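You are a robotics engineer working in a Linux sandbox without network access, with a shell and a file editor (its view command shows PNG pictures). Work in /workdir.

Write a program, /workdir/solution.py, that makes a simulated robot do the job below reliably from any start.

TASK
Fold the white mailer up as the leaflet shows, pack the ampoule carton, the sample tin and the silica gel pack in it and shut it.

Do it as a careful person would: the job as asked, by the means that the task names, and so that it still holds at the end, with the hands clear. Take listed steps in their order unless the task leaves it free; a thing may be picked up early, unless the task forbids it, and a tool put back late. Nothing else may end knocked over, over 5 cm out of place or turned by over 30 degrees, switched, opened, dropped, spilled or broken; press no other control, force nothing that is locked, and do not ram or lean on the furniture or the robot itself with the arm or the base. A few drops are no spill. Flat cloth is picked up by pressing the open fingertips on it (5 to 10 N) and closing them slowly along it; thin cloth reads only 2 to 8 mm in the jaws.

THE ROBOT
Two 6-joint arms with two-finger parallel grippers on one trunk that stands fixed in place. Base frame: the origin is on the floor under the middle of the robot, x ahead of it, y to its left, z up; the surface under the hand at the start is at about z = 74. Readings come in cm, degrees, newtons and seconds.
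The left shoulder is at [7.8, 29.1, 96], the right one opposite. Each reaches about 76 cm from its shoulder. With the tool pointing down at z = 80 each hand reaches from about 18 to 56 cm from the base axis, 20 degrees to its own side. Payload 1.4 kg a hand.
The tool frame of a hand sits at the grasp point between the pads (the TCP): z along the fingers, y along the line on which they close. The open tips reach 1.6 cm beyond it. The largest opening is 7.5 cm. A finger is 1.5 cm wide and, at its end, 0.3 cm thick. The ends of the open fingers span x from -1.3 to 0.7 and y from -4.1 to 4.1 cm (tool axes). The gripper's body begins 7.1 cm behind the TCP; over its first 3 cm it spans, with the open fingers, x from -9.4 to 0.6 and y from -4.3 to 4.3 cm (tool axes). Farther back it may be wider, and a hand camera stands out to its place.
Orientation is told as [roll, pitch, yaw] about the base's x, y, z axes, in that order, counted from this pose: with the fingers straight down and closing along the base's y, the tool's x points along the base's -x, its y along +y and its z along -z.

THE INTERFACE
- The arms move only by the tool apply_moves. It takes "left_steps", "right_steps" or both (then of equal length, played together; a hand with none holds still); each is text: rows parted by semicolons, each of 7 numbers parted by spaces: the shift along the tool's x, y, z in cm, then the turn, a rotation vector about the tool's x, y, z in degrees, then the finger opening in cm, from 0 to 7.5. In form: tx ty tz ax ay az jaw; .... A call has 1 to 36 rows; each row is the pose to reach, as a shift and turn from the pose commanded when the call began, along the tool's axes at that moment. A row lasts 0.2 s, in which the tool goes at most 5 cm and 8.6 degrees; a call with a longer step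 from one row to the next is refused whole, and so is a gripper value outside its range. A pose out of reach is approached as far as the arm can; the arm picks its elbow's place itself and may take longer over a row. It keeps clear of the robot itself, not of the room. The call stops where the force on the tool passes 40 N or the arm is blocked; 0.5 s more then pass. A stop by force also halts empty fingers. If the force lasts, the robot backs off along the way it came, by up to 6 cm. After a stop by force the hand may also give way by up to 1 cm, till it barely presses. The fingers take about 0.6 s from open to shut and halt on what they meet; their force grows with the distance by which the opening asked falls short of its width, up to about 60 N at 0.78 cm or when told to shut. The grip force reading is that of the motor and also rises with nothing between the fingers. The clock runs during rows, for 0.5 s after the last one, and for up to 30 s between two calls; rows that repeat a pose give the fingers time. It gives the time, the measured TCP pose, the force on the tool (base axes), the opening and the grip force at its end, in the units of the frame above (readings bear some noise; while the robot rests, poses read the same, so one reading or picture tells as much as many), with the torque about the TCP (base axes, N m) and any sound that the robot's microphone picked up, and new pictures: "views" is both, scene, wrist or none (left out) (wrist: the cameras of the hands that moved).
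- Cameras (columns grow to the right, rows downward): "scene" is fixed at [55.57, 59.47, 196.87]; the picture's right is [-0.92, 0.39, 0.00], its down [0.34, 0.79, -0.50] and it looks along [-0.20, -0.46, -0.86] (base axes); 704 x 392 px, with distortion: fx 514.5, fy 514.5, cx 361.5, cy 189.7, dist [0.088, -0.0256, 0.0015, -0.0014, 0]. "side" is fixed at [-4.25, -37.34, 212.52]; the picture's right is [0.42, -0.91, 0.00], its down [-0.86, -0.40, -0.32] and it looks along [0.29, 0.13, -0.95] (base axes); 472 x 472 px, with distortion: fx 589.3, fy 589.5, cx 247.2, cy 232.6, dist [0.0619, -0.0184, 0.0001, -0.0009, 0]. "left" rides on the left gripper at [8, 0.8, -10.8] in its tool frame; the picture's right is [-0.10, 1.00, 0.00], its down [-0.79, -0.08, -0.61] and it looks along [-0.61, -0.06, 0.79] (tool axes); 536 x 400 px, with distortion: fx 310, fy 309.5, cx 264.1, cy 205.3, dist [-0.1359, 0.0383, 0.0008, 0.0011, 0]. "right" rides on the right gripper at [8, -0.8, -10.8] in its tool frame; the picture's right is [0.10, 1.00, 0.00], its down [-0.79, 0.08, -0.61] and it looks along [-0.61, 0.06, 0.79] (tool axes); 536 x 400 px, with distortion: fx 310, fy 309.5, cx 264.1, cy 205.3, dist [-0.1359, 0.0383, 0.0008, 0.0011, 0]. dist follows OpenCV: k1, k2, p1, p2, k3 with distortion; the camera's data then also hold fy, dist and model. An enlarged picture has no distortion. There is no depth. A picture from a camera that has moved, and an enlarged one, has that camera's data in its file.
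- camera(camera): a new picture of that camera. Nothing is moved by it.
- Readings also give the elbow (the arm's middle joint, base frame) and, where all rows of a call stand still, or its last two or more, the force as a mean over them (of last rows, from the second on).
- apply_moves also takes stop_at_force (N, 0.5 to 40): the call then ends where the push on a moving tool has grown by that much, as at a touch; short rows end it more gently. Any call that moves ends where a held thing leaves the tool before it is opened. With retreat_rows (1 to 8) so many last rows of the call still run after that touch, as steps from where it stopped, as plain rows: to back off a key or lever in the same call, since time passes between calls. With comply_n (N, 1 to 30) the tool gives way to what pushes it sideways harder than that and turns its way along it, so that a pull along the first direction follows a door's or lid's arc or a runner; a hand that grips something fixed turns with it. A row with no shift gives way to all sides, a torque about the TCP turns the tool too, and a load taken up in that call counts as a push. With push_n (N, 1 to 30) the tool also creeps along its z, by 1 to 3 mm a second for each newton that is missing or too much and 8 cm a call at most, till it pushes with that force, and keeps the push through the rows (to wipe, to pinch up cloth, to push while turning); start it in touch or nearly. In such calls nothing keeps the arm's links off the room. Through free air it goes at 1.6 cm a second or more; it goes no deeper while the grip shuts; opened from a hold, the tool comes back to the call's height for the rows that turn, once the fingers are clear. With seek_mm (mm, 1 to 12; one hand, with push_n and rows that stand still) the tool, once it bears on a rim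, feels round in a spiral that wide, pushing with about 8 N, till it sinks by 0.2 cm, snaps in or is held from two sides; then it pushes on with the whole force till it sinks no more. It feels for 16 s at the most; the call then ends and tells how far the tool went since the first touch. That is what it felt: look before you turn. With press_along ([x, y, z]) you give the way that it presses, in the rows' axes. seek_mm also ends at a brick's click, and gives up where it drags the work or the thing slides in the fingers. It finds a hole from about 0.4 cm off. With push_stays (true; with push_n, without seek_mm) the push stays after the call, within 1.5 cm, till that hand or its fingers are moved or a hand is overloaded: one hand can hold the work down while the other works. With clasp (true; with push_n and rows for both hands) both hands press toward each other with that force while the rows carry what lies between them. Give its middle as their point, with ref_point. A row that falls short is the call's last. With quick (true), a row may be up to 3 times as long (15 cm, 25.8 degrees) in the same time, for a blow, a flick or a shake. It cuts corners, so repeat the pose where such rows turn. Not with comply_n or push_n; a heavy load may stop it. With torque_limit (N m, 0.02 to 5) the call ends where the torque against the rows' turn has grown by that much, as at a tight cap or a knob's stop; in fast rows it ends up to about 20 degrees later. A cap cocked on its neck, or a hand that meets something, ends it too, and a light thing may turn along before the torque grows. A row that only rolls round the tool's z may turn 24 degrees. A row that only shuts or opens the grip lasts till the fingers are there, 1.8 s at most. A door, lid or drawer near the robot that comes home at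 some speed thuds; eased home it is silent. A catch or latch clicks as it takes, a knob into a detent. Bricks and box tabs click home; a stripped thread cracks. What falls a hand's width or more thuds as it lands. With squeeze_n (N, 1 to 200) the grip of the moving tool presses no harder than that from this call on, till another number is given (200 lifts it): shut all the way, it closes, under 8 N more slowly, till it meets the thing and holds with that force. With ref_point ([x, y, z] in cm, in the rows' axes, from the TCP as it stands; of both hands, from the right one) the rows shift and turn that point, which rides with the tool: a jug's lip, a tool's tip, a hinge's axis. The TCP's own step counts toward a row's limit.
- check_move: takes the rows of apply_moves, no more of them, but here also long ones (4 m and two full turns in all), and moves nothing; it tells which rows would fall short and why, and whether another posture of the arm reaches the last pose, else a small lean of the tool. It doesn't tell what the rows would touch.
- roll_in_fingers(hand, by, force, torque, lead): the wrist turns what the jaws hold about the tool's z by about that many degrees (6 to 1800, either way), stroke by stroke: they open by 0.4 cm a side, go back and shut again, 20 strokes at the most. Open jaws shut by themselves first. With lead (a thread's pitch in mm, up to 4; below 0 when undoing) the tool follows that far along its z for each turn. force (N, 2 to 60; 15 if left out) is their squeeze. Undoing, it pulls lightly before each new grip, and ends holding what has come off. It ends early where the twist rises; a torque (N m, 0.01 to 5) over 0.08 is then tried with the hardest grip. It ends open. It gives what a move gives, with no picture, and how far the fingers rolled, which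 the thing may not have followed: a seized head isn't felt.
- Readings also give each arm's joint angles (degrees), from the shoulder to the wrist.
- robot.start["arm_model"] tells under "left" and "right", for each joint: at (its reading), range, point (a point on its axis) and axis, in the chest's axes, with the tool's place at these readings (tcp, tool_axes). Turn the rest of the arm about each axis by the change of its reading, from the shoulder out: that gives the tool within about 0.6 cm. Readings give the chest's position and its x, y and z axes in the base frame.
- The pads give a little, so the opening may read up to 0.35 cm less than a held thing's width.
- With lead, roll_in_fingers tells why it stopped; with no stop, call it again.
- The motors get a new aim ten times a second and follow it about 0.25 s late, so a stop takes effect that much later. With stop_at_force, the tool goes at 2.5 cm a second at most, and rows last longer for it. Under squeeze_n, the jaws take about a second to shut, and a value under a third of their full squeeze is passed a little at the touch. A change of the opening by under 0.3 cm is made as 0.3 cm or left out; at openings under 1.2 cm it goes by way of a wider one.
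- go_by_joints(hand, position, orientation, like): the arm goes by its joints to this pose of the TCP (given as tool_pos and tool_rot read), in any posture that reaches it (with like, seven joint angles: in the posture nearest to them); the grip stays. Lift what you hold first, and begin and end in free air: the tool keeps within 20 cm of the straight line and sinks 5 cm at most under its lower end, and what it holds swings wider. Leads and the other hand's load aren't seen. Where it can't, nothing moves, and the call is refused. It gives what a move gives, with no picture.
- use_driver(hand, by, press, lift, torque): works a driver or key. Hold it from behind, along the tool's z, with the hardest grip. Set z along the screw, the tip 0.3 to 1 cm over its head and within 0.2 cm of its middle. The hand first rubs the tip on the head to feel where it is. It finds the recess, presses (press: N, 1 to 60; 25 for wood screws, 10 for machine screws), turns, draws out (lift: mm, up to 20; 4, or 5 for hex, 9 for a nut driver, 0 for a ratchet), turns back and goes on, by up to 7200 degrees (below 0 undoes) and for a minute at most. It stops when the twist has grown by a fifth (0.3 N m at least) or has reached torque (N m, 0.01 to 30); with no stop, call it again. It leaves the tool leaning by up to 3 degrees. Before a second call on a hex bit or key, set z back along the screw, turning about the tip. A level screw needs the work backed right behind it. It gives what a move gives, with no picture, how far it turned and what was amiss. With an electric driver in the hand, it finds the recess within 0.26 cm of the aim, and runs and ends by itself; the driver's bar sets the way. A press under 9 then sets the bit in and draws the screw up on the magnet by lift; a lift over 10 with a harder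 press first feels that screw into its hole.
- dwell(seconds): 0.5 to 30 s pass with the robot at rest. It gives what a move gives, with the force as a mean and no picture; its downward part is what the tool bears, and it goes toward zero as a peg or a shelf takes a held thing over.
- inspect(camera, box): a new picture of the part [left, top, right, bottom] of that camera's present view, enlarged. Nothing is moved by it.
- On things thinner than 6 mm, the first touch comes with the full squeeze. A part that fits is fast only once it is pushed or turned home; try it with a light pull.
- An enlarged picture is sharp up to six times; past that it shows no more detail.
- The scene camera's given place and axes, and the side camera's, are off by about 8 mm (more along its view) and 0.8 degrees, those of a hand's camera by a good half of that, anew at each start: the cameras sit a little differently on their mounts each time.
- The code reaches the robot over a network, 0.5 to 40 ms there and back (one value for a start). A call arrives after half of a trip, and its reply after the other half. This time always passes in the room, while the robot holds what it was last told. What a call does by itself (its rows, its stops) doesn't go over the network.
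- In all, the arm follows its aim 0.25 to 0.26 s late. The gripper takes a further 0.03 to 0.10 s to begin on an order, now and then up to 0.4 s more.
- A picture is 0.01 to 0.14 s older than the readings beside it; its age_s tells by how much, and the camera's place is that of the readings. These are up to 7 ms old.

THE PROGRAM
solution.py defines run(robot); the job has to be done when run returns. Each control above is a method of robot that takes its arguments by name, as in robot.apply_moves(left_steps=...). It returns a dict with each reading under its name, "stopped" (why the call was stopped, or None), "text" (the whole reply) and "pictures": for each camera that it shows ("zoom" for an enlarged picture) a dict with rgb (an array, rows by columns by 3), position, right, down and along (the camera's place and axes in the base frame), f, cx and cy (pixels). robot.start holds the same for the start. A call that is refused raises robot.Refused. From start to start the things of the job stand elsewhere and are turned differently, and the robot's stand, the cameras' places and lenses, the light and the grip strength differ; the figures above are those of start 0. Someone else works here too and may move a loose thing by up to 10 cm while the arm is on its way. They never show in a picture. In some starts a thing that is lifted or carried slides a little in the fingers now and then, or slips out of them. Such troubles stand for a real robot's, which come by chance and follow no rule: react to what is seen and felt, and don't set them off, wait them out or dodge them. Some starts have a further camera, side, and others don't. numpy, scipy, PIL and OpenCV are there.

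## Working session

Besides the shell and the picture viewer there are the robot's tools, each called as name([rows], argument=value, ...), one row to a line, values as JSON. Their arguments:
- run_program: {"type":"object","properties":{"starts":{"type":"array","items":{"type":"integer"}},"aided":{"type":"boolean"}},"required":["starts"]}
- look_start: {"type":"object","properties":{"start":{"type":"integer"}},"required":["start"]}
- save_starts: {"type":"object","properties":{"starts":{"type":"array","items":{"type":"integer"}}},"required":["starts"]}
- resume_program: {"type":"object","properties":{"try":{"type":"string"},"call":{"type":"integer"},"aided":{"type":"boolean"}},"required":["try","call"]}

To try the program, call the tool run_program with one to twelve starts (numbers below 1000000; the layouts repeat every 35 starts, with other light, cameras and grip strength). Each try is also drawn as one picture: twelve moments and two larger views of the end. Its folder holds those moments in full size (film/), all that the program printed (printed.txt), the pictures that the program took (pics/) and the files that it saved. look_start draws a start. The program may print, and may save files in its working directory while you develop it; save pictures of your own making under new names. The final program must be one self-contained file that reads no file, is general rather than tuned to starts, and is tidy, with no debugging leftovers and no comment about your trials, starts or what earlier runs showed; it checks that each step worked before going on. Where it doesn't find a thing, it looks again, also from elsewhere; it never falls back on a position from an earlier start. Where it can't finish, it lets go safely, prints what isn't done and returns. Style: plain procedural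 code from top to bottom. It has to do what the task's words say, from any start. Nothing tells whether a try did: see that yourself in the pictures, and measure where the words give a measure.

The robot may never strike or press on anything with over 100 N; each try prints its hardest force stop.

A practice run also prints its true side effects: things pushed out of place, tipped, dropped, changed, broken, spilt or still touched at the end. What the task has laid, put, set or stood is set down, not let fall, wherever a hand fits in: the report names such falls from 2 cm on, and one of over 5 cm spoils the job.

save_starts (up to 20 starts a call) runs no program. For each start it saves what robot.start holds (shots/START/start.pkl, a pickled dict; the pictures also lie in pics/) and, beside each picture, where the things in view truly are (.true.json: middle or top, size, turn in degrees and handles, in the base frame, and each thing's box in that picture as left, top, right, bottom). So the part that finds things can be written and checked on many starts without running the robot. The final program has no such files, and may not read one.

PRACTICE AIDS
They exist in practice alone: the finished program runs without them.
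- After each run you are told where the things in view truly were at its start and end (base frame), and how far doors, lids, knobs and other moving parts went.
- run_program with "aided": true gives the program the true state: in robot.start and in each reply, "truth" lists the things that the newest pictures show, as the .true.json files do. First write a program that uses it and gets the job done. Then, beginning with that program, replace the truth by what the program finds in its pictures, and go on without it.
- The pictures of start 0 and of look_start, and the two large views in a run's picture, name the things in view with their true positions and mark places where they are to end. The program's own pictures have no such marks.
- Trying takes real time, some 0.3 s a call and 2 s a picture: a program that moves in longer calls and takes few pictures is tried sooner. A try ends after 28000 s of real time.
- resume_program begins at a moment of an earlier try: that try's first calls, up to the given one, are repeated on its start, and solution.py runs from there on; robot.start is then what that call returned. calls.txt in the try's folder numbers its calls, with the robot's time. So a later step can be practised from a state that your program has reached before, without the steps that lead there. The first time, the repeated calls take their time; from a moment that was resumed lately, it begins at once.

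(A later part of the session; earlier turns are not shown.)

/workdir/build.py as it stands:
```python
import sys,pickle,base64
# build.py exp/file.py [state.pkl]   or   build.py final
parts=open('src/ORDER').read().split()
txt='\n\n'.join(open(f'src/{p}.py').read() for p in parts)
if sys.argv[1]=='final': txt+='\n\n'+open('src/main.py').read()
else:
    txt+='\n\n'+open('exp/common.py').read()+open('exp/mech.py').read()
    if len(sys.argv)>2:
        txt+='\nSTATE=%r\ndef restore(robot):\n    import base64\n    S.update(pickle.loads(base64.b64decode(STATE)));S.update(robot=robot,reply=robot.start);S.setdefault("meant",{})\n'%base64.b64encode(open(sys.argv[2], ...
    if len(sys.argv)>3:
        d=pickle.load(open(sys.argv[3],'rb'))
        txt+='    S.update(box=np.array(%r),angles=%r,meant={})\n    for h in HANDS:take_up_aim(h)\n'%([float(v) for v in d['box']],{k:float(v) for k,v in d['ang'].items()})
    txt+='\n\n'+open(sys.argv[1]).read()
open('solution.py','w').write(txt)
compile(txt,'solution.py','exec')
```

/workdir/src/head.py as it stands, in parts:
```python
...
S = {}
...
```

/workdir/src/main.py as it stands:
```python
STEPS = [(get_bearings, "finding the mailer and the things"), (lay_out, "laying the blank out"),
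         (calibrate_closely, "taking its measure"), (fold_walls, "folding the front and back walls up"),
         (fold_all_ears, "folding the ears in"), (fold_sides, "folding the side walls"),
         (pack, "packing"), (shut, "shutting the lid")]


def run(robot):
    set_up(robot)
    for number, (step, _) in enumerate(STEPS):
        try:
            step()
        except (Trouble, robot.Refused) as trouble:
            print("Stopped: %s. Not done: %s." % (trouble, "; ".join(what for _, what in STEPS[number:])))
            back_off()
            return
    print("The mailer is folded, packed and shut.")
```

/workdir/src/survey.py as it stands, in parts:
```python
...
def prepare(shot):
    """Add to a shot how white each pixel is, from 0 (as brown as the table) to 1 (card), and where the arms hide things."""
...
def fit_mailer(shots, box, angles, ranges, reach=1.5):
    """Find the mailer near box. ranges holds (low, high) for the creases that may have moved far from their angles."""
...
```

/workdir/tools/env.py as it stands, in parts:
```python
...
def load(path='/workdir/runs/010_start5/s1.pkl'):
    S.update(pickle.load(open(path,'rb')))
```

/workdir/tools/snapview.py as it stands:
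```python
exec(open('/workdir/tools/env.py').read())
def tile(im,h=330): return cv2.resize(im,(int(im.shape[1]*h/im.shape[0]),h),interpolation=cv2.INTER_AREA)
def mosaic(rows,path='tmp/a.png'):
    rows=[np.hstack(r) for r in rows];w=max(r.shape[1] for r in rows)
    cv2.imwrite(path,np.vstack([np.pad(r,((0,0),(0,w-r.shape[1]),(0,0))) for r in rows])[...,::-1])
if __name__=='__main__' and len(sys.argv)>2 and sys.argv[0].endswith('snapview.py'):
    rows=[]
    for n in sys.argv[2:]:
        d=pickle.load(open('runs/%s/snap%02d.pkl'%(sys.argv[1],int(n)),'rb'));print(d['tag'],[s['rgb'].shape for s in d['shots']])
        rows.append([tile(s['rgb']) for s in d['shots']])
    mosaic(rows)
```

```bash
cd /workdir && cat > exp/r3.py <<'E'
def run(robot):
    restore(robot);S['jaw']={'left':1.8,'right':0}
    def rep(tag):
        r=S['reply'];print(tag,r['time'],r['left_width'],r['left_finger_force'],r['right_width'],r['right_finger_force'],[l for l in r['text'].split('\n') if not l.startswith(('left_','right_','time','chest'))])
    rep('start')
    def jaws(*js,**k):
        S['reply']=robot.apply_moves(left_steps=';'.join('0 0 0 0 0 0 %g'%j for j in js),**k);rep(js)
    jaws(0,0);jaws(0);jaws(0.8,0,0);jaws(0.8,0,0);jaws(1.5,0,0);jaws(0.35);jaws(0,0)
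E
python3 build.py exp/r3.py runs/116_start128/pack.pkl
```

```text
(no output)
```

resume_program(try="runs/116_start128", call=504, aided=true)

```text
start 128: the program ran to its end; ended at 717 s after 7 calls; force stops 0; side effects: sp box front is still touched; sp box lid is still touched; sp box left dust is still touched; picture: runs/117_start128/film.png
truly, at the start (base frame, cm): white mailer middle [32.7, 8.3, 74.1], turned -109.0 degrees; ampoule carton middle [23.2, 37.1, 74.8], turned 159.0 degrees; white mailer inside top [33.0, 8.2, 74.3], turned -109.0 degrees; sample tin middle [49.4, 26.6, 74.8], turned -179.0 degrees; silica gel pack middle [28.9, -28.5, 74.8], turned -111.0 degrees; white mailer right outer wall middle [28.5, -3.6, 74.1], turned to -0.0 degrees (shut 90.0, open 0.0); white mailer right wall top middle [27.3, -7.0, 74.1], turned to 0.0 degrees (shut 90.0, open 0.0); white mailer left front ear middle [28.0, 22.3, 74.1], turned to -0.0 degrees (shut 90.0, open 0.0); white mailer left outer wall middle [36.9, 20.2, 74.1], turned to -0.0 degrees (shut 90.0, open 0.0); white mailer right inner wall middle [26.1, -10.3, 74.1], turned to 0.0 degrees (shut 90.0, open 0.0); white mailer left wall top middle [38.0, 23.6, 74.1], turned to 0.0 degrees (shut 90.0, open 0.0); white mailer right front ear middle [20.3, 0.3, 74.1], turned to -0.0 degrees (shut 90.0, open 0.0); white mailer left inner wall middle [39.2, 26.9, 74.1], turned to 0.0 degrees (shut 90.0, open 0.0); white mailer right back ear middle [37.3, -5.6, 74.1], turned to 0.0 degrees (shut 90.0, open 0.0); white mailer left back ear middle [45.0, 16.3, 74.1], turned to 0.0 degrees (shut 90.0, open 0.0); white mailer front wall middle [24.1, 11.3, 74.1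], turned to 0.0 degrees (shut 90.0, open 0.0)
truly, at the end (base frame, cm): white mailer middle [35.3, 3.3, 74.2], turned -93.0 degrees; ampoule carton middle [35.4, 2.5, 75.2], turned 177.0 degrees; white mailer inside top [35.7, 3.2, 74.3], turned -93.0 degrees; sample tin middle [35.7, 7.2, 75.2], turned 69.0 degrees; silica gel pack middle [35.3, -1.4, 75.2], turned -3.0 degrees; white mailer left lid wing middle [41.0, 8.8, 86.5], turned to 172.0 degrees (shut 90.0, open 0.0); white mailer right front ear middle [31.5, -5.6, 77.3], turned to 89.5 degrees (shut 90.0, open 0.0); white mailer front wall middle [29.4, 3.6, 77.4], turned to 89.9 degrees (shut 90.0, open 0.0); white mailer lid middle [41.0, 2.9, 86.4], turned to -0.5 degrees (shut 90.0, open 0.0); white mailer right inner wall middle [34.8, -5.4, 77.5], turned to 97.2 degrees (shut 90.0, open 0.0); white mailer right wall top middle [34.8, -5.7, 80.7], turned to 82.1 degrees (shut 90.0, open 0.0); white mailer right outer wall middle [34.8, -6.1, 77.4], turned to 89.6 degrees (shut 90.0, open 0.0); white mailer left wall top middle [35.8, 12.3, 80.7], turned to 82.3 degrees (shut 90.0, open 0.0); white mailer left back ear middle [39.0, 12.1, 77.2], turned to 89.5 degrees (shut 90.0, open 0.0); white mailer right back ear middle [38.0, -5.9, 77.2], turned to 89.5 degrees (shut 90.0, open 0.0); white mailer tuck flap middle [41.0, 2.9, 95.0], turned to 0.0 degrees (shut 90.0, open 0.0)
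truly, parts that move: white mailer right outer wall turns from 90 (shut) to 0 (open) degrees: -0 at the start, -0 to 91.3 on the way, 89.6 at the end; white mailer right wall top turns from 90 (shut) to 0 (open) degrees: 0 at the start, 0 to 99 on the way, 82.1 at the end; white mailer left front ear turns from 90 (shut) to 0 (open) degrees: -0 at the start, -76.3 to 153.4 on the way, 89.5 at the end; white mailer left outer wall turns from 90 (shut) to 0 (open) degrees: -0 at the start, -0 to 90.4 on the way, 89.6 at the end; white mailer right inner wall turns from 90 (shut) to 0 (open) degrees: 0 at the start, 0 to 109.8 on the way, 97.2 at the end; white mailer left wall top turns from 90 (shut) to 0 (open) degrees: 0 at the start, 0 to 99.3 on the way, 82.3 at the end; white mailer right front ear turns from 90 (shut) to 0 (open) degrees: -0 at the start, -76.3 to 157.6 on the way, 89.5 at the end; white mailer left inner wall turns from 90 (shut) to 0 (open) degrees: 0 at the start, 0 to 109.3 on the way, 97.1 at the end
start 704.8 1.82 1.1 0.25 49.8 ["left joints allow a turn about the tool's z of: [220.0, -20.0]"]
(0, 0) 705.9 0.6 50.1 0.25 50.0 ["left joints allow a turn about the tool's z of: [220.0, -20.0]"]
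(0,) 706.6 0.6 49.9 0.25 50.4 ["left joints allow a turn about the tool's z of: [220.0, -20.0]"]
(0.8, 0, 0) 707.9 0.6 49.6 0.25 49.9 ["left joints allow a turn about the tool's z of: [220.0, -20.0]"]
(0.8, 0, 0) 709.2 0.6 50.3 0.25 50.2 ["left joints allow a turn about the tool's z of: [220.0, -20.0]"]
(1.5, 0, 0) 715.3 0.67 10.6 0.25 50.1 ["left joints allow a turn about the tool's z of: [220.0, -20.0]"]
(0.35,) 716.3 0.62 44.9 0.25 49.7 ["left joints allow a turn about the tool's z of: [220.0, -20.0]"]
(0, 0) 717.2 0.62 45.1 0.25 50.6 ["left joints allow a turn about the tool's z of: [220.0, -20.0]"]
```

```bash
cd /workdir && cat > exp/r3.py <<'E'
def run(robot):
    restore(robot);S['jaw']={'left':1.8,'right':0}
    def rep(tag):
        r=S['reply'];print(tag,r['time'],r['left_width'],r['left_finger_force'],end=' | ')
    def jaws(*js,**k):
        S['reply']=robot.apply_moves(left_steps=';'.join('0 0 0 0 0 0 %g'%j for j in js),**k);rep(js)
    for i in range(14):
        jaws(1.5+.03*i,0,0)
        if S['reply']['left_finger_force']<30:
            if i%2:jaws(0.35,0.35);jaws(0,0)
            else:jaws(0.8,0,0)
        print()
E
python3 build.py exp/r3.py runs/116_start128/pack.pkl
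```

```text
(no output)
```

resume_program(try="runs/116_start128", call=504, aided=true)

```text
start 128: the program ran to its end; ended at 778 s after 22 calls; force stops 0; side effects: sp box front is still touched; sp box lid is still touched; sp box left dust is still touched; picture: runs/118_start128/film.png
truly, at the start (base frame, cm): white mailer middle [32.7, 8.3, 74.1], turned -109.0 degrees; ampoule carton middle [23.2, 37.1, 74.8], turned 159.0 degrees; white mailer inside top [33.0, 8.2, 74.3], turned -109.0 degrees; sample tin middle [49.4, 26.6, 74.8], turned -179.0 degrees; silica gel pack middle [28.9, -28.5, 74.8], turned -111.0 degrees; white mailer right outer wall middle [28.5, -3.6, 74.1], turned to -0.0 degrees (shut 90.0, open 0.0); white mailer right wall top middle [27.3, -7.0, 74.1], turned to 0.0 degrees (shut 90.0, open 0.0); white mailer left front ear middle [28.0, 22.3, 74.1], turned to -0.0 degrees (shut 90.0, open 0.0); white mailer left outer wall middle [36.9, 20.2, 74.1], turned to -0.0 degrees (shut 90.0, open 0.0); white mailer right inner wall middle [26.1, -10.3, 74.1], turned to 0.0 degrees (shut 90.0, open 0.0); white mailer left wall top middle [38.0, 23.6, 74.1], turned to 0.0 degrees (shut 90.0, open 0.0); white mailer right front ear middle [20.3, 0.3, 74.1], turned to -0.0 degrees (shut 90.0, open 0.0); white mailer left inner wall middle [39.2, 26.9, 74.1], turned to 0.0 degrees (shut 90.0, open 0.0); white mailer right back ear middle [37.3, -5.6, 74.1], turned to 0.0 degrees (shut 90.0, open 0.0); white mailer left back ear middle [45.0, 16.3, 74.1], turned to 0.0 degrees (shut 90.0, open 0.0); white mailer front wall middle [24.1, 11.3, 74.1], turned to 0.0 degrees (shut 90.0, open 0.0)
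truly, at the end (base frame, cm): white mailer middle [35.3, 3.3, 74.1], turned -93.0 degrees; ampoule carton middle [35.4, 2.6, 75.1], turned 177.0 degrees; white mailer inside top [35.7, 3.3, 74.3], turned -93.0 degrees; sample tin middle [35.6, 7.2, 75.1], turned 69.0 degrees; silica gel pack middle [35.3, -1.4, 75.1], turned -2.0 degrees; white mailer left lid wing middle [41.0, 8.8, 86.5], turned to 172.0 degrees (shut 90.0, open 0.0); white mailer right front ear middle [31.6, -5.5, 77.3], turned to 89.5 degrees (shut 90.0, open 0.0); white mailer front wall middle [29.4, 3.6, 77.4], turned to 90.0 degrees (shut 90.0, open 0.0); white mailer lid middle [41.1, 3.0, 86.4], turned to -1.2 degrees (shut 90.0, open 0.0); white mailer right inner wall middle [34.8, -5.3, 77.5], turned to 97.2 degrees (shut 90.0, open 0.0); white mailer right wall top middle [34.8, -5.7, 80.7], turned to 82.1 degrees (shut 90.0, open 0.0); white mailer right outer wall middle [34.8, -6.0, 77.4], turned to 89.6 degrees (shut 90.0, open 0.0); white mailer left wall top middle [35.7, 12.3, 80.7], turned to 82.3 degrees (shut 90.0, open 0.0); white mailer right back ear middle [38.0, -5.8, 77.2], turned to 89.5 degrees (shut 90.0, open 0.0); white mailer tuck flap middle [41.1, 3.0, 95.0], turned to 0.0 degrees (shut 90.0, open 0.0); white mailer left inner wall middle [35.7, 11.9, 77.5], turned to 97.0 degrees (shut 90.0, open 0.0)
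truly, parts that move: white mailer right outer wall turns from 90 (shut) to 0 (open) degrees: -0 at the start, -0 to 89.6 on the way, 89.6 at the end; white mailer right wall top turns from 90 (shut) to 0 (open) degrees: 0 at the start, 0 to 82.1 on the way, 82.1 at the end; white mailer left front ear turns from 90 (shut) to 0 (open) degrees: -0 at the start, -0 to -0 on the way, -0 at the end; white mailer left outer wall turns from 90 (shut) to 0 (open) degrees: -0 at the start, -0 to -0 on the way, -0 at the end; white mailer right inner wall turns from 90 (shut) to 0 (open) degrees: 0 at the start, 0 to 97.2 on the way, 97.2 at the end; white mailer left wall top turns from 90 (shut) to 0 (open) degrees: 0 at the start, 0 to 82.3 on the way, 82.3 at the end; white mailer right front ear turns from 90 (shut) to 0 (open) degrees: -0 at the start, -0 to 89.5 on the way, 89.5 at the end; white mailer left inner wall turns from 90 (shut) to 0 (open) degrees: 0 at the start, 0 to 97.1 on the way, 97 at the end
(1.5, 0, 0) 710.9 0.64 8.2 | (0.8, 0, 0) 712.2 0.6 49.6 | 
(1.53, 0, 0) 713.8 0.6 50.5 | 
(1.56, 0, 0) 720.1 0.64 18.0 | (0.8, 0, 0) 721.4 0.62 49.4 | 
(1.59, 0, 0) 727.8 0.62 49.8 | 
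(1.62, 0, 0) 729.5 0.62 49.8 | 
(1.65, 0, 0) 735.6 0.67 15.8 | (0.35, 0.35) 736.5 0.62 45.4 | (0, 0) 737.4 0.62 45.4 | 
(1.68, 0, 0) 743.7 0.69 7.1 | (0.8, 0, 0) 745.0 0.62 50.0 | 
(1.71, 0, 0) 751.5 0.62 49.7 | 
(1.74, 0, 0) 757.6 0.67 15.3 | (0.8, 0, 0) 763.5 0.64 26.8 | 
(1.77, 0, 0) 769.7 0.69 12.8 | (0.35, 0.35) 770.6 0.64 44.3 | (0, 0) 771.5 0.64 44.3 | 
(1.8, 0, 0) 773.0 0.64 50.0 | 
(1.83, 0, 0) 774.7 0.64 39.1 | 
(1.8599999999999999, 0, 0) 776.4 0.67 35.6 | 
(1.8900000000000001, 0, 0) 778.1 0.64 49.4 |
```

```bash
cd /workdir && cat tools/env.py tools/fitview.py; cat > tmp/g1.py <<'E'
import sys,pickle,time
exec(open('tools/env.py').read())
d=pickle.load(open('runs/116_start128/snap52.pkl','rb'))
S.update(error=d['error'],arm=d['arm'],tints=d['tints'],locked={})
for s in 'LR':S['locked'].update({'wall '+s:89.6,'top '+s:82,'inner '+s:97.3,'front ear '+s:89.5,'back ear '+s:89.5})
shots=[prepare(s) for s in d['shots']]
print(d['box'],d['old'])
ang={**d['olda'],'wing L':100}
rg={'lid':(-40,95),'wing L':(0,140),'wing R':(0,140),'tuck':(0,140)}
for reach,t,k in ((5,0,3),(12,0,4),(12,30,4),(12,-30,4),(12,60,4),(12,-60,4),(12,90,4),(12,-90,4)):
    t0=time.time()
    f=fit_mailer(shots[:2]+[shots[k]],d['old']+(0,0,t),ang,rg,reach)
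    print(reach,t,f['box'].round(1),sum(f['found'].values()),sum(f['seen'].values()),f['spread'].round(2),{k:round(f['angles'][k]) for k in rg},'%.1f'%(time.time()-t0))
E
python3 tmp/g1.py
```

```text
import sys,pickle
sys.path.insert(0,'/workdir')
parts=open('/workdir/src/ORDER').read().split()
exec('\n\n'.join(open(f'/workdir/src/{p}.py').read() for p in parts)+'\n'+open('/workdir/exp/common.py').read()+open('/workdir/exp/mech.py').read())
def load(path='/workdir/runs/010_start5/s1.pkl'):
    S.update(pickle.load(open(path,'rb')))
exec(open('/workdir/tools/snapview.py').read().split("if __name__")[0])
import time,glob
def load_snap(f):
    d=pickle.load(open(f,'rb'));S['error']=d['error'];S['arm']=d['arm'];S['box']=d['box'];S['tints']=d['tints'];d['shots']=d['shots'][:3];S['locked']={k:d['ang'][k] for c in 'LR' for k in NAMES if k.endswith(' '+c) and k[:4]!='wing' and d['ang']['inner '+c]>90}
    for sh in d['shots']:prepare(sh)
    return d
def overlay(sh,box,ang,h=400):
    k=h/sh['rgb'].shape[0];im=tile(sh['rgb'],h).copy();rots,shifts=placed_panels(box,ang)
    cs,_=cv2.findContours(tile(sh['hidden'],h),cv2.RETR_LIST,cv2.CHAIN_APPROX_NONE);cv2.drawContours(im,cs,-1,(0,0,255),1)
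    n,P,u,o,g=rims_in(sh,sh['pose'],rots,shifts,RIM_PANEL>=0);e=edge_profiles(sh,u,o,2).max(1)
    for p,v in zip(u,e):cv2.circle(im,tuple(((p+.5)*k).astype(int).tolist()),1,(0,200,0) if v>.25 else (255,0,0),-1)
    return im
if sys.argv[0].endswith('fitview.py'):
    rows=[]
    for a in sys.argv[1:]:
        r,n=a.split(':');d=load_snap('runs/%s/snap%02d.pkl'%(r,int(n)));f=refine(d['shots'],d['box'],d['ang'],{})
        print(d['tag'],{abbr(k):'%d/%d'%(f['found'][k],f['seen'][k]) for k in NAMES if f['seen'][k]})
        rows.append([overlay(s,f['box'],f['angles']) for s in d['shots']])
    mosaic(rows)
[ 27.81   6.77 -53.52] [ 34.98   2.54 -92.91]
5 0 [ 30.4   2.  -65.7] 63 604 [0.19 0.43 0.58] {'lid': 52, 'wing L': 100, 'wing R': 0, 'tuck': 95} 3.3
12 0 [ 21.4  14.7 -99.3] 22 497 [0.36 0.26 1.61] {'lid': 75, 'wing L': 100, 'wing R': 60, 'tuck': 0} 2.2
12 30 [ 27.6   6.9 -54.1] 478 721 [0.07 0.08 0.25] {'lid': -10, 'wing L': 99, 'wing R': 5, 'tuck': 0} 2.3
12 -30 [  28.5   11.7 -144.2] 242 833 [0.08 0.1  0.51] {'lid': -2, 'wing L': 80, 'wing R': 120, 'tuck': 0} 2.4
12 60 [ 27.6   6.9 -54.1] 479 721 [0.07 0.08 0.25] {'lid': -10, 'wing L': 99, 'wing R': 5, 'tuck': 0} 2.2
12 -60 [  28.5   11.7 -144.2] 240 819 [0.08 0.1  0.51] {'lid': -1, 'wing L': 77, 'wing R': 120, 'tuck': 0} 2.3
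12 90 [28.4 11.7 35.5] 224 859 [0.08 0.1  0.53] {'lid': 91, 'wing L': 100, 'wing R': 98, 'tuck': 13} 2.4
12 -90 [  28.5   11.7 -144.5] 232 777 [0.08 0.1  0.55] {'lid': 55, 'wing L': 5, 'wing R': 0, 'tuck': 0} 2.2
```

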